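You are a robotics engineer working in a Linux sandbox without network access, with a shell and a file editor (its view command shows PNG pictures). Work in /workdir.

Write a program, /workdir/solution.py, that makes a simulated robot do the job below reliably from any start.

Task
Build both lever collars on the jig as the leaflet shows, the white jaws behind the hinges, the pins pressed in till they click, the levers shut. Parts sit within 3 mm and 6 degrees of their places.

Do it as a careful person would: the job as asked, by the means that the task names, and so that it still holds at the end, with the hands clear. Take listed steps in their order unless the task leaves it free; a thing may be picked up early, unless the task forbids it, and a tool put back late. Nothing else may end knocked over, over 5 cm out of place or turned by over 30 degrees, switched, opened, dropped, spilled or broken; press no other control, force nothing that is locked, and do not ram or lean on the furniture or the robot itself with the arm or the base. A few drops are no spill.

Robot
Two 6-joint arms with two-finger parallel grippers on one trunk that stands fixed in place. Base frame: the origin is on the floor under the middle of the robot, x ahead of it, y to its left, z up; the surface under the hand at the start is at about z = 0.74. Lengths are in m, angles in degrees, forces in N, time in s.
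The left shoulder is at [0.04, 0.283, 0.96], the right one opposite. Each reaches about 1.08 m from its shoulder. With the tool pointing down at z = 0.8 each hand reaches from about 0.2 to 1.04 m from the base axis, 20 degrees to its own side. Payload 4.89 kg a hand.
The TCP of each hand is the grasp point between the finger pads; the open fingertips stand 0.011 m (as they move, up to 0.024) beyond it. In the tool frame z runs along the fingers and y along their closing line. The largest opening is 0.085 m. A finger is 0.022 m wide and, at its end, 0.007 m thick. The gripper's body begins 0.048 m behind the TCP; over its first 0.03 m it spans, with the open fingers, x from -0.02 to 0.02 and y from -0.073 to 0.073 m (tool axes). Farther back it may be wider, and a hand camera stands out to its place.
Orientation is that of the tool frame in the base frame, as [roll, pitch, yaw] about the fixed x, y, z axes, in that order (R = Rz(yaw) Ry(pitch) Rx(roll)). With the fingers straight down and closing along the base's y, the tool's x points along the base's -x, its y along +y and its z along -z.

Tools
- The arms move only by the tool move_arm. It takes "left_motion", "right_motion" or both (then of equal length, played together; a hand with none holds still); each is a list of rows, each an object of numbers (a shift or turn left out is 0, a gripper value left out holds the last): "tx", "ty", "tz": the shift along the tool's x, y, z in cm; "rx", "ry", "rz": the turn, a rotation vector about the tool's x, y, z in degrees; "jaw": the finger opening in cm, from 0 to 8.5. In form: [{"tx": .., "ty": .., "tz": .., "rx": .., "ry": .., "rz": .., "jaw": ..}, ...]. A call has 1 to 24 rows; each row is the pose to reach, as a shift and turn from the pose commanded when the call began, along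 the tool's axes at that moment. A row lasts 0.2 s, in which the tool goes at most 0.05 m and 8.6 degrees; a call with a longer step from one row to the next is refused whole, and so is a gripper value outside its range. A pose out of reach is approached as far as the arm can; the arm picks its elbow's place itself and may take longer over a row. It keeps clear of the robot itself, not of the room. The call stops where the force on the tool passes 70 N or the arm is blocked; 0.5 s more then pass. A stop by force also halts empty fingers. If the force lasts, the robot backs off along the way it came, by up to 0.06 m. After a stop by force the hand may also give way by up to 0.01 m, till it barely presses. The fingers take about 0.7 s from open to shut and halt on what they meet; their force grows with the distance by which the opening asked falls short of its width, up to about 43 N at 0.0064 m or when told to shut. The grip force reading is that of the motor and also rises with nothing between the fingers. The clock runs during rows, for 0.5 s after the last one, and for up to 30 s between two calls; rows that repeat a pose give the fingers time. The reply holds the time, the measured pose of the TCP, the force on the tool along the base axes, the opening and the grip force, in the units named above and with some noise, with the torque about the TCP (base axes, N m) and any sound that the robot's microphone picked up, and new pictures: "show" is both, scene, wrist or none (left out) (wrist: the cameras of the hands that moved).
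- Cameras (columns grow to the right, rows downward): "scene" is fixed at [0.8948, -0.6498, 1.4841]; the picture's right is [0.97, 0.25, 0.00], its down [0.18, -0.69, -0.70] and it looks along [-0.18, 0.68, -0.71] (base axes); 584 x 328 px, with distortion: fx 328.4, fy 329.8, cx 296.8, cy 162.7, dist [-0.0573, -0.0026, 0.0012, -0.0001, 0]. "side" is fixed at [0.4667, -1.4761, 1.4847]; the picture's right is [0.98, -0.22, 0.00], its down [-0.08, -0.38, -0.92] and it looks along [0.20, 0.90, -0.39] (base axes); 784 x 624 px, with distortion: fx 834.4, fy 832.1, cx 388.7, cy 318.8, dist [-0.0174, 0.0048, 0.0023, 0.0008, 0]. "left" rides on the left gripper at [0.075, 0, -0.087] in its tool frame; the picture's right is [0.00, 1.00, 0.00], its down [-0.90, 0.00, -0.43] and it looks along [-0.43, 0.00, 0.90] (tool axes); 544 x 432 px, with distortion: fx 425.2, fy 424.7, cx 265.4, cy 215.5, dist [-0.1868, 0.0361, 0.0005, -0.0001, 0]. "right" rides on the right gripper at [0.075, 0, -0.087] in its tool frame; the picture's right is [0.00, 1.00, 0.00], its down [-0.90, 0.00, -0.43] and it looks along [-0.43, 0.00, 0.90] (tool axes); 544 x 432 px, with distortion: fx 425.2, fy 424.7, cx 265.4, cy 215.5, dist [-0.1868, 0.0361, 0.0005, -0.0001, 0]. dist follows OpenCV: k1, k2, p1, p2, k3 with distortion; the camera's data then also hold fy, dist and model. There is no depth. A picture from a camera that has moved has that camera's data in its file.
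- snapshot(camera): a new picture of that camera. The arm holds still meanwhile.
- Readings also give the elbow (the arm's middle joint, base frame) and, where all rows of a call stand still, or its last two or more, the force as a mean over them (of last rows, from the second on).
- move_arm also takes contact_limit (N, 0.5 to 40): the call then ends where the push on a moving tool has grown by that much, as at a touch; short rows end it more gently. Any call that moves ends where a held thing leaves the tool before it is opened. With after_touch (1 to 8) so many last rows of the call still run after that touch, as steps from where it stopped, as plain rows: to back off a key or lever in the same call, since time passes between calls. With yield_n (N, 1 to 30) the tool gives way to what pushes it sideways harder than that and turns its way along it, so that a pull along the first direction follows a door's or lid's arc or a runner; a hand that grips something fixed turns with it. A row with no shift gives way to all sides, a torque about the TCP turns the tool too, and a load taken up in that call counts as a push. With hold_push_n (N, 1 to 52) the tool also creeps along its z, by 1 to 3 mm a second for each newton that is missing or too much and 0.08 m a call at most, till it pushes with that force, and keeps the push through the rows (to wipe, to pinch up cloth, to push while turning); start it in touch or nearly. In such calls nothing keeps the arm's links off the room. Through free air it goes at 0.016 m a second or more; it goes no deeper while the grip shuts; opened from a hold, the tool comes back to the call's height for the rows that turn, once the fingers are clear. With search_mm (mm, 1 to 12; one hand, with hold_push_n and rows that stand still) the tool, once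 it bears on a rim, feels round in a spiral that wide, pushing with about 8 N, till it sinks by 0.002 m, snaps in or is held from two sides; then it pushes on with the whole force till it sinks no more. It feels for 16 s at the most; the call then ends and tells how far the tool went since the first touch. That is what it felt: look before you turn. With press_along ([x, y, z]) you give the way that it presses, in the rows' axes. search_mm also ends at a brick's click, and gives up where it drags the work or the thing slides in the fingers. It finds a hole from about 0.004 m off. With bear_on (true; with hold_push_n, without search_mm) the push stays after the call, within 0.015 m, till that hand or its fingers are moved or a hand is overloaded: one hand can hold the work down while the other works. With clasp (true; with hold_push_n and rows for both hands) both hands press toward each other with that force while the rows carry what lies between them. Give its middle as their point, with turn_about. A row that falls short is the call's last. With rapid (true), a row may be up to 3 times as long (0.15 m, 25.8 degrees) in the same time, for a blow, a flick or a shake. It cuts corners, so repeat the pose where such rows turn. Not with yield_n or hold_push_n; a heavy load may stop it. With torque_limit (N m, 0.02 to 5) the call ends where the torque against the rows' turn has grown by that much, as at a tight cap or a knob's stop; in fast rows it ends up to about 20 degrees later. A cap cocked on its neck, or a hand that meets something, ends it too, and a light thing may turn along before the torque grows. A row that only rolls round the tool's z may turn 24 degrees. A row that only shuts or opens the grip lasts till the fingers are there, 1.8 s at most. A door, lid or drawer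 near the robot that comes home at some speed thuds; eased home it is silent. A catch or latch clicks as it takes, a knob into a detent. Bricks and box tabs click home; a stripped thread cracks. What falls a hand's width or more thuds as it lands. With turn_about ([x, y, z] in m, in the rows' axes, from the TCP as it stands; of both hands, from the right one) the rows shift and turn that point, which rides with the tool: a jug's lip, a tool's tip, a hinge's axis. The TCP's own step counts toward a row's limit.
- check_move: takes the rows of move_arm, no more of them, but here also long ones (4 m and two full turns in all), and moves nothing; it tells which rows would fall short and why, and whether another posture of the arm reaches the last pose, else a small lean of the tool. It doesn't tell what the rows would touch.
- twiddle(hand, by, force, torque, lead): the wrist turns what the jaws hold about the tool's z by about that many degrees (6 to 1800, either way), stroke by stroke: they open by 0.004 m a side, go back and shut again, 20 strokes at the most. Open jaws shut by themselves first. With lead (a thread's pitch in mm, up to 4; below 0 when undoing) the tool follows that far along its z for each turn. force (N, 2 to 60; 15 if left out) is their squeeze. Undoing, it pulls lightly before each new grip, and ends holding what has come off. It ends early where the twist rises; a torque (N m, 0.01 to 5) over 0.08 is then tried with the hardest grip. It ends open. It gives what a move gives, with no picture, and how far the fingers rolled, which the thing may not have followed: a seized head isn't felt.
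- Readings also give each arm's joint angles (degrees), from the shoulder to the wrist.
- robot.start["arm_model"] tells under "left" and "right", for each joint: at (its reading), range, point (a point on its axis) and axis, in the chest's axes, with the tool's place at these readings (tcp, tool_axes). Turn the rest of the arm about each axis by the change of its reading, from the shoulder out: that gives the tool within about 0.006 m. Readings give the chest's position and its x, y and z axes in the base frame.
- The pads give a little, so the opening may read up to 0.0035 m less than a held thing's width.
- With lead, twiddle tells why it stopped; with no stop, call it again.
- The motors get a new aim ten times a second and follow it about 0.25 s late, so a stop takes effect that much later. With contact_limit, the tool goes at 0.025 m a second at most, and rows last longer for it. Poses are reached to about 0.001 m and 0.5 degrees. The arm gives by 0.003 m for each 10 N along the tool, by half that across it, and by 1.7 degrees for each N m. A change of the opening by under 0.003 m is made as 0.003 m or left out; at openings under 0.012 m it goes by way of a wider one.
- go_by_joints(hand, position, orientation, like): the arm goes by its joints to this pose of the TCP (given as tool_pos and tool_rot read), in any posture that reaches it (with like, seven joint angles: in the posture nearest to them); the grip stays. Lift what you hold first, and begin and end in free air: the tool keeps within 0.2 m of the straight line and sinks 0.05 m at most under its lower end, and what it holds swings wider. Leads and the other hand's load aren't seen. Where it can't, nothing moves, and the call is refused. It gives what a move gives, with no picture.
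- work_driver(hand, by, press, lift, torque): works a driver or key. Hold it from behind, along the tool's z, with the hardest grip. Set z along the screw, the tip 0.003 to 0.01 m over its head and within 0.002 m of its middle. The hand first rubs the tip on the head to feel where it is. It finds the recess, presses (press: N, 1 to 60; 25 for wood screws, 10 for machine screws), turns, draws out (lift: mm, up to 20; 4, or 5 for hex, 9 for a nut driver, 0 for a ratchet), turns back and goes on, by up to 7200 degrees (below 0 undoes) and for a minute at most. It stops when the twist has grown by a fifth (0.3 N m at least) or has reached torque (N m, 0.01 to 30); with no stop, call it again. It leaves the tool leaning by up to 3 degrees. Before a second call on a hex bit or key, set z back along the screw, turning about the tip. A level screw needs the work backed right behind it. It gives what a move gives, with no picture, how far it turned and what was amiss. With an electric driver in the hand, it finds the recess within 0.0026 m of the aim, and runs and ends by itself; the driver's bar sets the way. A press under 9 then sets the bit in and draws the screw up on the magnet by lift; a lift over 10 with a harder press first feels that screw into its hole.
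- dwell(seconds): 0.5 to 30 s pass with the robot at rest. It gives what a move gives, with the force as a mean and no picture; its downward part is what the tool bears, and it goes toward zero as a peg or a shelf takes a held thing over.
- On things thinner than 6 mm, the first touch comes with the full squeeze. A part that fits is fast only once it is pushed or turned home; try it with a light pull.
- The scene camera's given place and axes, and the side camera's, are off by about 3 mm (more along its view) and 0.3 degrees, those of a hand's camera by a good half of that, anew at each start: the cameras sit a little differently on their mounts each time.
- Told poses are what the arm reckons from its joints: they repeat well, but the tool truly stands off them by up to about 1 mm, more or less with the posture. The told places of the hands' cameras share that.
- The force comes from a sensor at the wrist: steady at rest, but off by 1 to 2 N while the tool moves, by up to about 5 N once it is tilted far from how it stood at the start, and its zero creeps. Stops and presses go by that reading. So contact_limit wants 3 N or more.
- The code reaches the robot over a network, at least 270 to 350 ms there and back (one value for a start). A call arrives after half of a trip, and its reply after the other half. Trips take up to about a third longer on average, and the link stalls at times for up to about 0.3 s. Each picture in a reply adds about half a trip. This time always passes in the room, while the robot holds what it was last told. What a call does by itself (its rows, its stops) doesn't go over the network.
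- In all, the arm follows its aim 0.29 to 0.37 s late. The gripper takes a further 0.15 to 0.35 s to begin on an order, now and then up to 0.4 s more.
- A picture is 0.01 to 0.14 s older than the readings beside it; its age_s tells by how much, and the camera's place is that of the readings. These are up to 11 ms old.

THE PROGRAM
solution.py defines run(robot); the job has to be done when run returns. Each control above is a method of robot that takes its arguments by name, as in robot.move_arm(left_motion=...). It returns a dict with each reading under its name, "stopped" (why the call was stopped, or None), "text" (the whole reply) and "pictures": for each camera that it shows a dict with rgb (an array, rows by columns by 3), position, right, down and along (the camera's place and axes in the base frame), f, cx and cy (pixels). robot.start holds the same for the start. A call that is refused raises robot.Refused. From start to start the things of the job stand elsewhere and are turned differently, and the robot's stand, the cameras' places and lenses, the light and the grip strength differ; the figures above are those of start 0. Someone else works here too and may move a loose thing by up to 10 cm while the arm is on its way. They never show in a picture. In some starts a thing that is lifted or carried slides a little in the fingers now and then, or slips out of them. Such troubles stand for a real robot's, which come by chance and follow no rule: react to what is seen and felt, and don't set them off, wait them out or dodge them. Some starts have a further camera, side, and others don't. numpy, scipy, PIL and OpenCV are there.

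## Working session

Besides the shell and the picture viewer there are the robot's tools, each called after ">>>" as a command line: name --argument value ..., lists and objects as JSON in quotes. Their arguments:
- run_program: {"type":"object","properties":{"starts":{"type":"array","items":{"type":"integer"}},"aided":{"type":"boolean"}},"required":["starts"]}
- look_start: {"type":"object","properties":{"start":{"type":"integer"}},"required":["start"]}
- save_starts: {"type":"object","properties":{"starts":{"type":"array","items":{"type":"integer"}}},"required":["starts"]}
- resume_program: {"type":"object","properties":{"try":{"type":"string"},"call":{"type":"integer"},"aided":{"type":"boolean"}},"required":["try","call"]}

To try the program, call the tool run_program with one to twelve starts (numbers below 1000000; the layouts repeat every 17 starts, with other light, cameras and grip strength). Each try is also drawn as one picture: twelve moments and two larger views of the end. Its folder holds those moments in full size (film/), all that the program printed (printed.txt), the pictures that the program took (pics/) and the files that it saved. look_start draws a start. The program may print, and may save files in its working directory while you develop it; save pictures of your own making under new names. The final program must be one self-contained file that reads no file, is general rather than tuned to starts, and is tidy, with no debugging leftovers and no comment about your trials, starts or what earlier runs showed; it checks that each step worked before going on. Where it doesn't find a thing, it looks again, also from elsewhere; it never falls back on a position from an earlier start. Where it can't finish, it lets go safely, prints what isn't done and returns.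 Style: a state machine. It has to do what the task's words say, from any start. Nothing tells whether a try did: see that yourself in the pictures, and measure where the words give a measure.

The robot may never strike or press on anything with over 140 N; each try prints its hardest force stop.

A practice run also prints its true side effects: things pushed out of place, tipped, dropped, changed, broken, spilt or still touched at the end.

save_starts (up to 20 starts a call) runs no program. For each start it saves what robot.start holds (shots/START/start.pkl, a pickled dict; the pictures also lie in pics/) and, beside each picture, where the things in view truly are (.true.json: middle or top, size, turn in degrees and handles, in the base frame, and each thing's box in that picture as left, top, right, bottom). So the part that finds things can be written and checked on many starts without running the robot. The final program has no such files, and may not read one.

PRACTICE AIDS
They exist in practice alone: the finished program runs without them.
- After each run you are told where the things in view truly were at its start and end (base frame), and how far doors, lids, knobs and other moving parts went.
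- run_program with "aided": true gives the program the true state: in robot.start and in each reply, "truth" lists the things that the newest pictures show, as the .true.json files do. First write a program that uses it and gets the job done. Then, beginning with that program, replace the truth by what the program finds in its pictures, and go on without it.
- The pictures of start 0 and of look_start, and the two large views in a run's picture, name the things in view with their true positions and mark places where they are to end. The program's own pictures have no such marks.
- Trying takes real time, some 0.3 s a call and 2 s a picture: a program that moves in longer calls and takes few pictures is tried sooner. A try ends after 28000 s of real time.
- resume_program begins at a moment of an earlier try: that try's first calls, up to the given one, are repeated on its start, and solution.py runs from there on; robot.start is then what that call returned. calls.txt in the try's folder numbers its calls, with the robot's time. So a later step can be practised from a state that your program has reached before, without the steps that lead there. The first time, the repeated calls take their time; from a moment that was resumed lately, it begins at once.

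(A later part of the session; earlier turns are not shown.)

```bash
cd /workdir && for s in 53 54 56 57 58 59 60 62 65 66 67; do echo "== $s"; awk '/## step: pin/{p=1} /## step: shut/{p=0} p' runs/016_start$s/log.txt | grep -E "feel (True|False) err|sight pin\*|measure pin|leg " | awk '/sight pin\*/{n++; if(n%4!=1) next} {print}' | cut -c1-170; done | head -150
```

```text
== 53
[325]   leg right cost 1.5 grip 0 part [ 764.9 -269.2  752.2] y0.0 t0.0 lean 0 roll 29 via None cpu 0.7
[336]     sight pin* b0.59 e0.74 c0.89 n49 d[ 0.2 -0.   0.8 -0. ] T:[-0.4  0.4  1. ] yaw -59.7 tilt 0/0
[338]     feel True err [-0.5 -0.1 21.1  0.  -0.1 -0. ] F[0.4 0.  0.6]
[341]   measure pin of ring 1: True err [-0.   0.1 21.  -0.5  0.1  0. ]
[347]   leg right cost 1.0 grip 0 part [ 765.  -339.6  752.1] y0.0 t0.0 lean 0 roll 34 via None cpu 0.3
[357]     sight pin* b0.42 e0.54 c0.88 n61 d[0.3 0.4 0.8 0. ] T:[-0.3  0.5  1.1] yaw -60.5 tilt 0/1
[359]     feel True err [-0.3  0.3 20.4  0.2  0.2  0.1] F[1.5 0.7 0.3]
[362]   measure pin of ring 2: True err [ 0.2 -0.2 21.5  0.3  0.3  0. ]
== 54
[307]   leg right cost 1.5 grip 0 part [ 865.1 -271.3  751.6] y0.1 t0.0 lean 0 roll 29 via None cpu 0.6
[318]     sight pin* b0.56 e0.67 c0.92 n47 d[0.2 0.4 1.  0. ] T:[-0.1 -0.   0.8] yaw -60.0 tilt 0/1
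[320]     feel True err [-0.1 -0.8 21.2 -0.3  0.1 -0. ] F[-0.1  0.1  0.8]
[323]   measure pin of ring 1: True err [ 0.2 -0.  19.5 -0.3  0.3 -0. ]
[329]   leg right cost 1.0 grip 0 part [ 865.9 -341.2  751.4] y0.1 t0.0 lean 0 roll 34 via None cpu 0.3
[339]     sight pin* b0.52 e0.62 c0.91 n50 d[0.2 0.2 1.2 0. ] T:[ 0.8 -0.8  0.7] yaw -60.6 tilt 0/1
[341]     feel True err [-0.3  0.4 20.1  0.  -0.1 -0.2] F[-0.3  0.2  0.2]
[344]   measure pin of ring 2: True err [ 0.  -0.  19.9 -0.4  0.3  0. ]
== 56
[343]   leg right cost 1.2 grip 0 part [ 913.8 -219.5  752.4] y0.0 t0.0 lean 0 roll 26 via None cpu 0.6
[353]     sight pin* b0.48 e0.62 c0.89 n56 d[0.  0.2 0.4 0. ] T:[-0.5  0.8  1.3] yaw -59.9 tilt 0/1
[355]     feel True err [-0.3  0.  21.6 -0.1  0.2 -0. ] F[-0.5  0.4  0.5]
[358]   measure pin of ring 1: True err [ 0.1 -0.2 24.   0.1  0.2 -0. ]
[364]   leg right cost 1.0 grip 0 part [ 914.2 -290.7  752.4] y0.0 t0.0 lean 0 roll 30 via None cpu 0.4
[374]     sight pin* b0.39 e0.56 c0.84 n58 d[-0.   0.1  0.4 -0. ] T:[-0.8  0.2  1.3] yaw -60.0 tilt 0/0
[376]     feel True err [-0.3 -0.2 21.  -0.1 -0.  -0.1] F[-0.8  0.2 -0.7]
[379]   measure pin of ring 2: True err [-0.  -0.  20.  -0.4  0.7  0. ]
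== 57
[313]   leg right cost 1.5 grip 0 part [ 814.7 -220.9  752. ] y-0.0 t0.0 lean 0 roll 25 via None cpu 0.4
[324]     sight pin* b0.63 e0.72 c0.94 n50 d[ 0.1  0.2  1.  -0. ] T:[-0.4  0.5  1.4] yaw -60.6 tilt 0/1
[326]     feel True err [-0.5  0.1 21.6  0.2 -0.  -0. ] F[-0.3 -0.3  0.1]
[329]   measure pin of ring 1: True err [-0.5 -0.2 25.6  0.2 -1.3  0. ]
[336]   leg right cost 9.6 grip 0 part [ 836.9 -297.1  754.5] y123.0 t84.3 lean 22 roll 116 via None cpu 1.7
[350]     sight pin* b0.30 e0.51 c0.77 n81 d[-1.  -0.6  0.4 -0. ] T:[-0.3  1.1  0.4] yaw 172.8 tilt 0/4
[352]     feel True err [ 0.1  0.3 34.4  0.  -0.2 -0.1] F[4.2 0.4 1.4]
[354]     sight pin* b0.32 e0.54 c0.77 n75 d[ 2.5 -1.8 -0.1 -0. ] T:[ 2.1 -0.7  0.5] yaw 172.8 tilt 1/3
[356]     feel True err [ 0.2 -0.1 34.8 -0.2  0.1  0.1] F[3.3 0.6 1.5]
[359]     feel True err [ 0.5  0.5 34.9  0.3  0.2  0. ] F[3.9 0.1 1.3]
[362]     feel True err [-0.2  0.5 35.2 -0.3 -0.1  0. ] F[4.1 0.5 0.8]
[365]     feel True err [-0.8  0.2 21.7  0.3  0.2  0.1] F[ 3.8 -0.2  0.4]
[368]   measure pin of ring 2: True err [-0.  -0.2 23.4  1.9 -0.8  0. ]
== 58
[431]   leg right cost 1.5 grip 0 part [ 864.8 -291.   752.1] y0.1 t0.0 lean 0 roll 30 via None cpu 0.4
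[444]     sight pin* b0.58 e0.71 c0.91 n50 d[ 0.   0.3  1.2 -0. ] T:[-0.6  0.4  1.1] yaw -59.8 tilt 0/1
[446]     feel True err [-0.8  0.  20.8 -0.1 -0.  -0.4] F[ 1.   0.1 -1.1]
[449]   measure pin of ring 1: True err [ 0.3  0.2 17.5 -0.8  0.1  0. ]
[455]   leg right cost 21.8 grip 1 part [ 893.1 -245.5  754.6] y163.6 t84.3 lean 0 roll -19 via [ 921.4 -170.6  754.6] y120.0 t84.3 cpu 1.3
[466]     sight pin* b0.39 e0.50 c0.88 n71 d[ 0.6 -0.2 -0.5  0.1] T:[ 1.1 -0.3 -0.7] yaw -121.8 tilt 84/84
[468]     feel True err [-183.4  100.1  -14.2   73.1   42.    -0.2] F[0.9 0.4 0.7]
[472]   leg right cost 6.9 grip 0 part [ 920.6 -170.5  754.7] y120.3 t84.3 lean 30 roll 104 via None cpu 0.1
[483]     sight pin* b0.34 e0.80 c0.65 n81 d[-1.7 -1.2  0.5 -0. ] T:[-0.9 -1.5 -0. ] yaw -159.9 tilt 1/1
[485]     feel False err [ 0.1 -0.8 16.9 -0.1 -0.1 -0.2] F[1.1 0.9 0.7]
[488]   measure pin of ring 2: True err [ 0.2 -0.2 23.6  1.   1.3 -0. ]
== 59
[323]   leg right cost 1.5 grip 0 part [ 815.2 -270.7  751.8] y0.1 t0.0 lean 0 roll 29 via None cpu 0.8
[334]     sight pin* b0.60 e0.72 c0.91 n53 d[-0.2  0.   0.8 -0. ] T:[ 0.6 -0.  -0.3] yaw -55.7 tilt 0/0
[336]     feel True err [-0.1  0.2 19.7  0.  -0.   0.2] F[ 0.4 -0.3 -0.8]
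[339]   measure pin of ring 1: True err [ 0.1 -0.4 20.4  0.5  0.3 -0. ]
[345]   leg right cost 1.0 grip 0 part [ 815.  -340.9  751.7] y0.1 t0.0 lean 0 roll 34 via None cpu 0.3
[356]     sight pin* b0.47 e0.64 c0.86 n57 d[-0.2 -0.3  0.6 -0. ] T:[ 0.3 -0.2  0.7] yaw -56.5 tilt 0/0
[358]     feel True err [-0.3  0.1 20.   0.2 -0.1  0. ] F[ 0.3 -0.4 -0.7]
[361]   measure pin of ring 2: True err [ 0.3 -0.3 21.4  0.4 -0.  -0. ]
== 60
[327]   leg right cost 1.5 grip 0 part [ 815.6 -340.3  752.2] y0.0 t0.0 lean 0 roll 34 via None cpu 0.4
[338]     sight pin* b0.60 e0.71 c0.92 n56 d[ 0.1  0.   1.1 -0. ] T:[0.3 0.2 1.3] yaw -60.6 tilt 0/0
[340]     feel False err [-0.4  0.2 18.2  0.3  0.2 -0.1] F[-0.1 -0.3  3.7]
[343]   measure pin of ring 1: True err [ 0.1 -0.1 18.2 -0.   0.2  0. ]
[349]   leg right cost 21.3 grip 1 part [ 788.9 -247.   755. ] y-10.8 t84.3 lean 0 roll -14 via [ 879.8 -212.   754.8] y150.0 t84.3 cpu 1.6
[369]   leg right cost 6.9 grip 0 part [ 820.1 -234.8  751.9] y49.1 t79.3 lean 17 roll 39 via None cpu 0.1
[379]     sight pin* b0.32 e0.56 c0.75 n83 d[-1.1  1.2 -0.8 -0. ] T:[-0.6 -0.  -0.8] yaw 171.2 tilt 0/5
[381]     feel True err [-0.5 -0.1 27.4 -0.1  0.3  0.1] F[ 0.  -0.2  1.6]
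[383]     sight pin* b0.29 e0.57 c0.71 n82 d[-0.4  0.3 -0.1 -0. ] T:[-0.7  0.1 -0.3] yaw 171.2 tilt 0/4
[385]     feel True err [-0.3  0.1 27.5 -0.2 -0.2 -0.1] F[0.1 0.6 1.7]
[388]     feel True err [ 0.8  0.2 33.7  0.2  0.2 -0. ] F[-0.8  0.4  2. ]
[391]     feel True err [ 0.1  0.8 21.3 -0.2  0.1  0.4] F[-0.1 -0.1  0.8]
[394]   measure pin of ring 2: True err [ 0.5  0.1 29.7 -0.1 -0.9  0. ]
== 62
[318]   leg right cost 1.5 grip 0 part [ 814.4 -220.4  752. ] y0.0 t0.0 lean 0 roll 25 via None cpu 0.5
[329]     sight pin* b0.57 e0.68 c0.92 n54 d[-0.5 -0.   1.2 -0. ] T:[-0.2  0.2  1.4] yaw -60.5 tilt 0/1
[331]     feel True err [ 0.4  0.2 21.7 -0.1  0.3  0.2] F[ 0.  -0.1  0.3]
[334]   measure pin of ring 1: True err [ 0.   0.  20.7 -0.4 -0.1  0. ]
[341]   leg right cost 20.7 grip 1 part [ 789.7 -265.9  754.6] y-19.5 t84.3 lean 0 roll -21 via [ 871.4 -132.2  754.3] y-120.0 t84.3 cpu 1.4
[362]   leg right cost 21.4 grip 1 part [ 790.3 -265.9  754.7] y-19.7 t84.3 lean 0 roll -21 via [ 879.4 -162.1  754.3] y150.0 t84.3 cpu 1.7
[373]     sight pin* b0.59 e0.73 c0.90 n28 d[0.1 0.3 0.1 0. ] T:[ 0.5  0.  -0. ] yaw 116.2 tilt 84/84
[375]     feel True err [-191.9   91.3  -12.6   42.3   72.9   -0.4] F[ 0.3 -0.2  1.3]
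[379]   leg right cost 7.0 grip 0 part [ 879.2 -161.4  754.3] y150.8 t84.3 lean 38 roll 140 via None cpu 0.1
[390]     sight pin* b0.33 e0.73 c0.68 n82 d[-0.3 -0.4  1.5 -0. ] T:[ 0.3  0.1 -0.2] yaw 161.0 tilt 2/0
[392]     feel False err [-0.5  0.2 17.2  0.2 -0.  -0.2] F[ 0.8 -2.4 -0.9]
[395]   measure pin of ring 2: True err [ 0.   0.1 23.  -0.3  0.3 -0. ]
== 65
[434]   leg right cost 1.0 grip 0 part [ 914.9 -318.8  751.3] y0.1 t0.0 lean 0 roll 32 via None cpu 0.7
[444]     sight pin* b0.57 e0.70 c0.90 n50 d[-0.2 -0.1  0.1 -0. ] T:[-0.4  0.7 -0.3] yaw -59.9 tilt 0/0
[446]     feel True err [ 0.1  0.  20.5  0.1  0.1 -0.2] F[0.4 0.4 0.7]
[449]   measure pin of ring 1: True err [ 0.3 -0.2 22.   0.4  0.4 -0. ]
[456]   leg right cost 1.0 grip 0 part [ 914.7 -389.2  751.4] y0.1 t0.0 lean 0 roll 37 via None cpu 0.3
[467]     sight pin* b0.42 e0.56 c0.86 n50 d[ 0.6  0.1 -0.1  0. ] T:[ 0.2  1.6 -0.7] yaw -59.7 tilt 0/2
[469]     feel True err [ 0.4 -0.3 19.7  0.  -0.3  0.1] F[0.4 0.  1.2]
[472]   measure pin of ring 2: True err [-0.1  0.2 18.1 -0.6 -1.1 -0. ]
== 66
[365]   leg right cost 1.0 grip 0 part [ 865.7 -340.2  752.4] y0.0 t0.0 lean 0 roll 34 via None cpu 0.4
[375]     sight pin* b0.60 e0.73 c0.91 n45 d[ 0.1 -0.   0.6 -0. ] T:[-0.3 -0.   1.3] yaw -60.5 tilt 0/1
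[377]     feel True err [-0.3 -0.1 22.2 -0.2  0.2  0.1] F[-0.6 -0.4  1.4]
[380]   measure pin of ring 1: True err [ 0.  -0.2 22.2  0.2  0.7  0. ]
[387]   leg right cost 18.5 grip 0 part [ 857.8 -240.2  754.8] y-29.2 t84.3 lean 0 roll -31 via [ 921.9 -182.3  754.7] y-120.0 t84.3 cpu 1.4
[400]     sight pin* b0.53 e0.72 c0.86 n92 d[-0.2  0.2  1.1  0.1] T:[-0.2 -0.2  0.9] yaw -116.7 tilt 84/84
[402]     feel True err [-183.3   62.6  -11.1  -72.6   42.6   -0.3] F[-0.1 -0.2  1.9]
[412]   leg right cost 6.5 grip 0 part [ 922.1 -182.6  755.3] y-120.1 t84.3 lean 38 roll -121 via None cpu 0.1
[424]     sight pin* b0.29 e0.67 c0.66 n76 d[-0.9 -1.3 -0.1  0. ] T:[-1.1 -0.8  0.4] yaw -169.6 tilt 1/2
[426]     feel True err [ 0.3  0.3 21.3 -0.1  0.1 -0. ] F[ 0.5 -0.3  2.4]
[429]   measure pin of ring 2: True err [ 0.3 -0.3 21.8 -0.2  0.4 -0. ]
== 67
[366]   leg right cost 8.7 grip 0 part [ 784.3 -222.4  754.4] y138.5 t84.3 lean 38 roll 127 via None cpu 0.2
[385]   leg right cost 8.2 grip 0 part [ 777.2 -302.1  754.7] y87.8 t84.3 lean 22 roll 78 via None cpu 4.0
[399]     sight pin* b0.32 e0.67 c0.69 n81 d[-1.3  0.1 -0.3 -0. ] T:[-1.  -0.1  0.6] yaw -167.9 tilt 1/1
[401]     feel False err [-0.5 -0.  16.6 -0.2  0.2  0.2] F[-0.5 -2.  -0.7]
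[404]   measure pin of ring 1: True err [-0.  -0.1 22.5  0.1  0.3  0. ]
[410]   leg right cost 20.0 grip 0 part [ 751.3 -193.1  755. ] y-23.5 t84.3 lean 0 roll -29 via [ 829.7 -162.1  754.6] y150.0 t84.3 cpu 1.9
[422]     sight pin* b0.63 e0.63 c1.00 n80 d[-0.1  1.4 -4.   0.4] T:[-2.5  1.4 -3.5] yaw -92.8 tilt 84/84
[424]     feel False err [-195.    86.5  -17.2   40.8   73.3    1.4] F[-0.1 -1.5 -0.2]
[427]   leg right cost 6.9 grip 0 part [ 830.7 -161.7  754.6] y150.2 t84.3 lean 38 roll 138 via None cpu 0.1
[438]     sight pin* b0.30 e0.74 c0.64 n68 d[-0.2 -0.1 -0.8  0. ] T:[-0.  -0.3 -0.5] yaw -100.9 tilt 0/0
[440]     feel False err [ 0.5 -0.4 16.9  0.   0.   0.3] F[-0.2 -2.  -1.1]
[443]   measure pin of ring 2: True err [ 0.2 -0.2 22.7 -0.1  0.8 -0. ]
```

```bash
cd /workdir && cat dev/drops.sh; for sc in 58:234 58:302 58:400 66:191 67:262 65:61 65:95 67:85 60:358 62:350; do s=${sc%:*}; c=${sc#*:}; echo "== $sc"; grep -E "^\[($((c-3))|$((c-2))|$((c-1))|$c)\]" runs/016_start$s/trace.txt | cut -c1-190; done
```

```text
#!/bin/sh
for d in /workdir/runs/$1*; do awk -v d=$(basename $d) '/> [a-z_]+ t/{st=$3} /left the fingers|missed the|not where it was|met something/{print d, st, $0; n=5} n>0 && /search|measure|trouble: .*(seat|found)|leg /{print "      ", $0; n--; if ($0 ~ /leg |measure.*True/) n=0}' $d/log.txt | cut -c1-165; done
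== 58:234
[231] t586.0 r6 p[ 729.2 -290.6  794.7] r[180.0, 0.0, 95.0] F[0.6, 0.1, -0.5] w15.5 {'contact_limit': 4.0}  
[232] t587.7 r1 p[ 729.4 -290.5  794.9] r[180.0, 0.0, 95.0] F[1.7, 0.8, 0.2] w6.7   
[233] t589.4 r3 p[ 729.1 -291.5  858. ] r[-179.9, 0.0, 95.0] F[0.0, -0.3, -0.5] w6.7   
[234] t591.3 r8 p[ 782.5 -150.8  858.4] r[179.9, 0.3, 91.7] F[0.0, -0.1, -0.7] w0.0  STOP stopped in row 6 (right hand): the held thing left the tool; the commanded pose  
== 58:302
[299] t752.7 r6 p[ 729.2 -340.3  794.5] r[-179.8, -0.1, 90.3] F[0.1, 0.1, -0.2] w15.5 {'contact_limit': 4.0}  
[300] t754.5 r1 p[ 729.2 -340.4  794.4] r[-179.8, -0.1, 90.3] F[0.1, 0.0, -0.5] w6.7   
[301] t756.1 r3 p[ 729.2 -340.4  858. ] r[-179.8, -0.1, 90.3] F[0.5, -0.5, -1.5] w6.7   
[302] t758.5 r12 p[ 759.9 -175.9  857.5] r[180.0, 0.1, 139.4] F[0.6, -0.2, -0.1] w0.0  STOP stopped in row 7 (right hand): the held thing left the tool; the commanded pose  
== 58:400
[397] t983.6 l1 p[851.4 283.2 775.5] r[173.6, 44.7, 70.3] F[-1.1, -1.4, 0.6] w72.5   
[398] t985.2 l3 p[851.2 283.1 845.3] r[173.6, 44.7, 70.3] F[-1.7, -1.9, -0.8] w72.5   
[399] t988.8 l13 p[835.  237.3 844.4] r[-135.3, -0.3, 164.5] F[-1.3, -1.2, -0.5] w72.5   
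[400] t991.2 l12 p[827.1 215.2 844.7] r[-145.3, -30.4, -162.0] F[-1.3, -1.2, -0.5] w0.0  STOP stopped in row 7 (left hand): the held thing left the tool; the commanded pose i 
== 66:191
[188] t487.1 r7 p[ 731.3 -289.5  811.4] r[180.0, 0.0, 89.7] F[0.0, 0.0, 1.5] w15.1 {'contact_limit': 5}  
[189] t489.3 r6 p[ 731.4 -289.5  795.1] r[180.0, 0.0, 89.7] F[0.0, 0.0, 1.4] w15.1 {'contact_limit': 4.0}  
[190] t491.1 r1 p[ 731.4 -289.5  795.2] r[180.0, 0.0, 89.7] F[0.1, 0.3, 1.4] w6.7   
[191] t492.6 r3 p[ 730.6 -289.3  857.7] r[179.9, 0.0, 89.7] F[0.4, -0.1, 0.7] w0.0  STOP stopped in row 3 (right hand): the held thing left the tool; the commanded pose  
== 67:262
[259] t665.7 r6 p[ 689.  -340.3  794.9] r[179.9, 0.2, -90.0] F[0.2, -0.6, -0.7] w16.1 {'contact_limit': 4.0}  
[260] t667.5 r1 p[ 689.1 -340.4  794.7] r[179.9, 0.2, -90.0] F[0.0, -0.3, -0.4] w6.8   
[261] t669.2 r3 p[ 689.1 -339.9  859.2] r[179.9, 0.2, -90.0] F[-0.3, -0.3, -0.6] w6.8   
[262] t672.7 r13 p[ 683.7 -106.6  857.4] r[180.0, 0.4, -177.2] F[0.6, -0.5, -0.4] w0.0  STOP stopped in row 13 (right hand): the held thing left the tool; the commanded pose 
== 65:61
[58] t192.1 l4 p[770.8  70.1 809.9] r[-179.8, 9.8, 86.7] F[0.2, 0.5, 0.6] w85.2 {'contact_limit': 5}  
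[59] t195.1 l10 p[770.   70.5 780.5] r[179.7, 9.7, 86.6] F[0.0, 0.4, 0.7] w85.2 {'contact_limit': 4.0}  
[60] t197.6 l1 p[770.   70.6 780.7] r[179.6, 9.7, 86.6] F[-0.8, -0.2, 3.8] w74.8   
[61] t199.4 l3 p[769.8  70.9 830.7] r[179.7, 9.6, 86.6] F[0.4, 0.1, -0.2] w64.0  STOP stopped in row 3 (left hand): the held thing left the tool; the commanded pose i 
== 65:95
[92] t288.6 l4 p[953.4 153.6 810.2] r[180.0, 19.9, 134.1] F[0.1, 0.1, 0.6] w84.8 {'contact_limit': 5}  
[93] t291.9 l11 p[954.3 154.7 780.2] r[180.0, 19.9, 134.1] F[0.3, 0.3, 0.5] w84.8 {'contact_limit': 4.0}  
[94] t294.1 l1 p[953.6 153.5 780.6] r[180.0, 19.9, 134.1] F[-0.4, 0.4, 1.7] w74.8   
[95] t296.0 l3 p[954.1 154.1 844.6] r[179.9, 19.8, 134.1] F[0.0, 0.4, -0.5] w26.4  STOP stopped in row 3 (left hand): the held thing left the tool; the commanded pose i 
== 67:85
[82] t261.5 l3 p[641.7 363.5 812.7] r[-176.1, -1.5, -108.4] F[0.7, -0.2, 0.5] w84.7 {'contact_limit': 5}  
[83] t265.1 l13 p[643.8 362.2 775.6] r[-176.1, -1.5, -108.4] F[0.1, -0.3, 0.5] w84.7 {'contact_limit': 4.0}  
[84] t267.4 l1 p[643.8 362.2 775.8] r[-176.2, -1.1, -108.4] F[0.4, 0.1, 0.1] w74.8   
[85] t269.0 l3 p[643.6 361.9 846.7] r[-176.4, -1.1, -108.4] F[0.2, 0.2, -0.2] w64.0  STOP stopped in row 3 (left hand): the held thing left the tool; the commanded pose i 
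== 60:358
[355] t809.6 r6 p[ 795.5 -248.5  777.9] r[179.9, -0.4, 169.6] F[0.6, 0.9, -0.9] w14.0 {'contact_limit': 4.0}  
[356] t811.2 r1 p[ 795.4 -248.5  778.1] r[-179.7, -0.1, 169.6] F[0.7, 0.9, 0.1] w5.2   
[357] t812.7 r3 p[ 795.  -248.7  827.5] r[-179.7, -0.1, 169.6] F[0.3, 0.1, -0.7] w5.2   
[358] t815.8 r11 p[ 834.3 -228.9  828. ] r[179.7, 0.0, -110.0] F[0.9, 0.6, -0.2] w0.0  STOP stopped in row 11 (right hand): the held thing left the tool; the commanded pose 
== 62:350
[347] t814.2 r7 p[ 799.4 -269.1  793.9] r[-179.8, -0.4, 160.5] F[0.5, -0.9, 1.4] w14.1 {'contact_limit': 5}  
[348] t816.4 r6 p[ 799.3 -269.4  777.1] r[-179.8, -0.4, 160.5] F[0.0, -0.4, 1.0] w14.1 {'contact_limit': 4.0}  
[349] t817.9 r1 p[ 799.6 -269.2  779.4] r[179.8, 0.1, 160.5] F[0.3, -0.1, 4.7] w4.7   
[350] t819.2 r2 p[ 799.6 -269.   826.4] r[179.8, 0.1, 160.5] F[0.2, -1.0, 0.3] w0.0  STOP stopped in row 2 (right hand): the held thing left the tool; the commanded pose  
```

```bash
cd /workdir && for d in runs/014* runs/015* runs/016*; do grep -B1 -E " [rl]1 p\[[ 0-9.-]+ 7[5-8][0-9]\.[0-9 ]\] .* w(4\.|5\.|6\.[0-3]|1[12]\.)" $d/trace.txt | grep -v "^--" | cut -c1-130 | sed "s|^|$(basename $d) |"; done | head -80
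```

```text
014_start19 [262] t587.1 l7 p[802.4 134.  786.9] r[-179.7, -10.1, -119.7] F[0.2, 0.8, 1.8] w13.1 {'contact_limit': 4.0}  
014_start19 [263] t588.6 l1 p[802.4 134.  787. ] r[-179.6, -10.1, -119.7] F[0.3, 1.0, 1.7] w6.0   
014_start19 [287] t636.5 l7 p[768.1 223.7 784. ] r[179.9, -0.1, 86.9] F[0.8, 0.6, 2.3] w13.6 {'contact_limit': 4.0}  
014_start19 [288] t638.1 l1 p[768.  223.8 783.9] r[179.4, 0.0, 86.9] F[0.3, 0.4, 2.1] w6.0   
014_start20 [271] t629.1 l7 p[863.6 254.2 785. ] r[179.8, 0.2, -43.9] F[-0.2, 0.2, 0.5] w13.2 {'contact_limit': 4.0}  
014_start20 [272] t630.7 l1 p[863.6 254.2 784.9] r[179.8, 0.2, -44.4] F[-0.2, 0.2, 0.4] w6.0   
014_start20 [298] t689.1 l1 p[855.2 109.2 784.1] r[179.1, 9.9, 64.5] F[-0.4, 0.3, 0.7] w6.9   
014_start20 [299] t691.1 l1 p[855.3 109.2 784.1] r[179.1, 9.9, 64.0] F[-0.3, 0.3, 0.9] w12.7   
014_start20 [307] t714.0 r8 p[850.3  97.6 786.3] r[-179.6, -19.7, 63.3] F[0.1, -0.9, 0.0] w13.2 {'contact_limit': 4.0}  
014_start20 [308] t715.8 r1 p[850.2  97.5 786.2] r[-179.2, -20.1, 63.1] F[-0.3, -0.8, -0.2] w6.0   
014_start25 [283] t695.1 l7 p[853.5 113.7 786.1] r[179.6, 0.2, -164.3] F[0.8, -1.3, 0.3] w12.8 {'contact_limit': 4.0}  
014_start25 [284] t696.6 l1 p[853.4 113.6 786.2] r[179.9, 0.1, -164.3] F[0.5, -1.3, 0.2] w6.0   
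014_start25 [301] t734.6 l7 p[851.6 184.2 785.8] r[179.8, -0.1, 124.2] F[0.3, -1.4, 0.7] w13.2 {'contact_limit': 4.0}  
014_start25 [302] t736.2 l1 p[851.6 184.3 785.9] r[-179.8, 0.3, 124.2] F[0.4, -1.4, 0.7] w6.0   
015_start34 [272] t649.3 l7 p[879.2 171.2 785. ] r[179.7, 0.0, 15.7] F[0.3, 0.3, 0.6] w13.1 {'contact_limit': 4.0}  
015_start34 [273] t651.1 l1 p[879.2 171.2 785. ] r[179.7, 0.0, 15.7] F[0.5, 0.2, 0.5] w6.1   
015_start34 [290] t688.6 l7 p[949.1 237.4 788.4] r[179.8, 10.0, 124.1] F[0.3, -0.3, -0.3] w13.1 {'contact_limit': 4.0}  
015_start34 [291] t690.3 l1 p[949.1 237.4 788.5] r[179.8, 10.0, 124.6] F[0.0, -0.2, 0.2] w6.1   
015_start35 [269] t614.6 l7 p[900.8 134.8 785.1] r[179.9, 0.0, 124.2] F[-0.1, -0.6, 0.5] w13.2 {'contact_limit': 4.0}  
015_start35 [270] t616.4 l1 p[900.8 134.8 785.3] r[179.9, 0.0, 124.2] F[-0.2, -0.8, 0.6] w5.9   
015_start35 [289] t657.4 l13 p[866.  386.9 773.3] r[-161.3, -13.0, -100.1] F[-1.1, -1.4, -1.3] w13.2 {'contact_limit': 4.0}  
015_start35 [290] t659.1 l1 p[866.  386.9 773.2] r[-161.3, -13.0, -100.1] F[-1.2, -1.4, -1.2] w5.9   
015_start38 [287] t693.9 l7 p[789.  148.9 786.4] r[179.9, 0.1, -42.9] F[0.7, -0.4, -0.3] w12.7 {'contact_limit': 4.0}  
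015_start38 [288] t695.7 l1 p[789.  148.9 786.1] r[179.9, 0.1, -42.9] F[0.9, -0.5, 0.1] w5.9   
015_start38 [306] t737.7 l7 p[839.3 246.3 785.2] r[179.9, -0.3, 99.5] F[1.0, -0.4, -0.1] w13.3 {'contact_limit': 4.0}  
015_start38 [307] t739.5 l1 p[839.3 246.3 785.3] r[180.0, 0.2, 99.5] F[0.7, -0.5, -0.1] w5.9   
015_start38 [349] t833.4 r6 p[ 792.2 -301.4  780.5] r[179.8, 38.3, -150.8] F[-0.1, -0.5, 2.0] w19.5 {'contact_limit': 4.0}  
015_start38 [350] t835.0 r1 p[ 792.2 -301.4  780.4] r[179.8, 38.3, -150.8] F[0.0, -0.4, 2.1] w12.1   
015_start41 [312] t799.8 l7 p[901.2 134.6 785.4] r[179.7, -0.1, 124.0] F[-0.5, -0.2, 0.5] w13.2 {'contact_limit': 4.0}  
015_start41 [313] t801.5 l1 p[901.1 134.6 785.4] r[179.8, -0.1, 124.0] F[-0.6, -0.4, 0.7] w6.0   
015_start44 [288] t695.0 l7 p[932.4 174.2 785.3] r[179.8, -0.1, -170.2] F[-0.3, 0.4, -0.7] w13.1 {'contact_limit': 4.0}  
015_start44 [289] t696.7 l1 p[932.4 173.9 785.4] r[179.8, 0.0, -170.2] F[-0.2, 0.4, -0.3] w5.9   
015_start44 [339] t814.0 l7 p[843.2 183.  785.4] r[179.9, -0.2, 154.4] F[-0.2, 0.3, 0.1] w12.8 {'contact_limit': 4.0}  
015_start44 [340] t815.7 l1 p[843.1 183.1 785.4] r[-179.9, 0.2, 154.4] F[-0.5, 0.6, -0.5] w5.9   
015_start44 [383] t913.0 r6 p[ 893.3 -266.7  780.3] r[-179.9, -22.3, -117.9] F[-1.5, -0.3, 0.3] w19.6 {'contact_limit': 4.0}  
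015_start44 [384] t914.6 r1 p[ 893.3 -266.7  780.4] r[-179.9, -22.3, -117.9] F[-1.3, -0.4, 0.3] w12.1   
015_start47 [292] t710.7 l7 p[895.2 139.3 786.2] r[179.7, 0.3, 93.6] F[0.6, 0.2, -0.1] w12.9 {'contact_limit': 4.0}  
015_start47 [293] t712.3 l1 p[895.2 139.3 786.3] r[179.7, 0.3, 93.6] F[0.8, 0.3, 0.2] w5.9   
015_start47 [350] t843.3 l7 p[722.1 164.4 785.7] r[179.9, -0.1, 34.2] F[0.9, 0.3, 0.3] w13.3 {'contact_limit': 4.0}  
015_start47 [351] t844.9 l1 p[722.1 164.4 785.8] r[179.9, -0.1, 34.2] F[1.0, 0.3, 0.0] w5.9   
015_start50 [295] t723.2 l7 p[767.1 169.7 785.4] r[179.7, -0.1, -41.0] F[-0.7, -0.6, 1.2] w13.2 {'contact_limit': 4.0}  
015_start50 [296] t724.9 l1 p[767.2 169.7 785.4] r[179.7, -0.1, -41.0] F[-0.6, -0.8, 1.3] w6.0   
015_start50 [316] t770.4 l7 p[752.1 230.6 786.5] r[179.8, 0.1, 27.7] F[-0.8, 0.1, 0.4] w12.8 {'contact_limit': 4.0}  
015_start50 [317] t772.0 l1 p[752.3 230.5 786.5] r[-179.7, 0.0, 27.7] F[-0.8, 0.0, 1.0] w6.0   
015_start50 [342] t824.0 r6 p[ 778.7 -255.7  780. ] r[180.0, -22.3, -91.2] F[-0.3, 1.4, 1.4] w19.6 {'contact_limit': 4.0}  
015_start50 [343] t825.5 r1 p[ 778.6 -255.7  780.1] r[180.0, -22.3, -91.2] F[0.1, 1.4, 1.5] w12.0   
016_start53 [263] t611.8 l1 p[800.4 131.7 785.4] r[179.8, 0.1, -119.5] F[0.6, 0.5, 0.7] w0.0   
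016_start53 [264] t613.5 l1 p[800.4 131.7 785.4] r[179.8, 0.1, -119.5] F[0.7, 0.4, 0.7] w12.7   
016_start53 [288] t685.2 l7 p[740.2 163.1 785.2] r[179.8, 0.4, -102.7] F[0.5, 0.7, 0.5] w12.7 {'contact_limit': 4.0}  
016_start53 [289] t686.9 l1 p[740.2 163.  785.2] r[179.8, 0.4, -102.7] F[0.7, 0.7, 0.6] w6.0   
016_start53 [307] t727.0 l7 p[767.6 224.5 785.1] r[179.8, 0.2, 86.8] F[0.3, 0.6, -0.3] w13.2 {'contact_limit': 4.0}  
016_start53 [308] t728.6 l1 p[767.6 224.6 785. ] r[179.8, 0.2, 86.8] F[0.3, 0.8, 0.0] w6.0   
016_start54 [275] t626.2 l7 p[862.9 254.4 784.9] r[179.8, -0.1, -44.3] F[-0.9, 0.2, 1.0] w13.1 {'contact_limit': 4.0}  
016_start54 [276] t627.8 l1 p[862.9 254.4 784.9] r[179.8, -0.1, -44.3] F[-1.0, -0.1, 1.5] w6.0   
016_start56 [294] t736.8 l7 p[943.  307.4 785.2] r[180.0, -0.3, -81.5] F[1.2, 0.0, 0.0] w12.7 {'contact_limit': 4.0}  
016_start56 [295] t738.5 l1 p[943.  307.3 785.2] r[-179.9, 0.2, -81.5] F[1.2, 0.0, 0.1] w6.0   
016_start56 [330] t822.4 r7 p[813.  149.7 785.8] r[-179.5, -20.1, 63.5] F[-0.5, 0.2, -0.3] w13.2 {'contact_limit': 4.0}  
016_start56 [331] t824.0 r1 p[813.  149.7 785.9] r[-179.5, -20.1, 64.0] F[-0.7, 0.2, -0.3] w6.0   
016_start57 [281] t679.4 l7 p[851.1 134.3 785.2] r[-180.0, -0.1, 124.5] F[0.4, -0.1, 0.0] w13.3 {'contact_limit': 4.0}  
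016_start57 [282] t680.9 l1 p[852.3 134.  785.3] r[-180.0, -0.1, 124.5] F[-0.1, 0.1, -0.2] w5.9   
016_start57 [299] t718.0 l7 p[809.1 217.2 785.4] r[179.7, -0.1, 35.8] F[0.2, 0.2, 0.3] w12.5 {'contact_limit': 4.0}  
016_start57 [300] t719.5 l1 p[809.1 217.1 785.5] r[179.7, -0.1, 35.8] F[0.0, 0.2, 0.1] w5.9   
016_start57 [344] t819.3 r6 p[ 809.4 -257.7  779.5] r[-179.9, -22.3, -57.3] F[1.6, 0.7, 0.7] w20.3 {'contact_limit': 4.0}  
016_start57 [345] t820.9 r1 p[ 809.4 -257.6  779.8] r[-179.9, -22.3, -57.3] F[1.4, 1.3, 1.8] w12.5   
016_start58 [361] t903.0 l7 p[901.6 134.3 785. ] r[179.9, 0.1, 124.6] F[0.0, -1.1, 0.8] w12.9 {'contact_limit': 4.0}  
016_start58 [362] t904.8 l1 p[901.6 134.3 785.1] r[179.9, 0.1, 124.1] F[-0.1, -0.7, 1.1] w5.9   
016_start58 [418] t1045.4 l7 p[817.2 154.  785.8] r[-179.8, 0.0, 51.0] F[-0.1, -0.8, 0.7] w12.9 {'contact_limit': 4.0}  
016_start58 [419] t1046.9 l1 p[817.2 154.  785.9] r[179.7, 0.1, 51.0] F[-0.5, -1.0, 0.3] w5.9   
016_start58 [461] t1137.7 r6 p[ 883.7 -242.7  777.6] r[-180.0, 0.3, 163.9] F[1.2, -0.1, 0.3] w13.3 {'contact_limit': 4.0}  
016_start58 [462] t1139.3 r1 p[ 883.6 -242.7  777.6] r[-180.0, 0.3, 163.9] F[1.0, 0.3, 0.1] w5.2   
016_start58 [466] t1145.9 r1 p[ 916.5 -161.6  791.6] r[179.8, 0.2, 120.0] F[0.8, -0.2, 0.5] w5.2 {'show': 'wrist'}  
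016_start58 [467] t1147.4 r1 p[ 915.6 -161.7  787.4] r[179.8, 0.2, 120.0] F[0.7, -0.2, -0.2] w5.2   
016_start58 [468] t1150.3 r9 p[ 915.5 -161.7  777.6] r[180.0, 0.4, 119.6] F[0.9, 0.4, 0.7] w5.2 {'contact_limit': 3.5} STOP stopped in row 9 (
016_start58 [469] t1151.5 r1 p[ 915.5 -161.7  777.6] r[180.0, 0.4, 119.6] F[1.1, 0.2, 0.3] w5.2   
016_start58 [478] t1172.8 r6 p[ 896.4 -131.9  779.5] r[179.8, -30.3, -60.7] F[1.3, -0.2, 0.1] w20.0 {'contact_limit': 4.0}  
016_start58 [479] t1174.4 r1 p[ 896.4 -131.8  779.6] r[179.9, -30.3, -60.7] F[1.4, -0.3, 0.1] w12.6   
016_start59 [286] t712.0 l7 p[852.7 113.3 785.9] r[179.7, -0.2, -164.1] F[0.5, -0.4, 0.2] w13.1 {'contact_limit': 4.0}  
016_start59 [287] t713.6 l1 p[852.8 113.3 786. ] r[179.7, -0.2, -164.1] F[0.2, -0.5, 0.5] w5.9   
016_start59 [310] t759.8 l7 p[851.6 183.8 785.5] r[179.7, 0.1, 124.6] F[0.0, 0.3, 0.7] w12.4 {'contact_limit': 4.0}  
016_start59 [311] t761.7 l1 p[851.6 183.8 785.6] r[179.7, 0.1, 124.1] F[0.6, -0.2, 0.6] w5.9   
```

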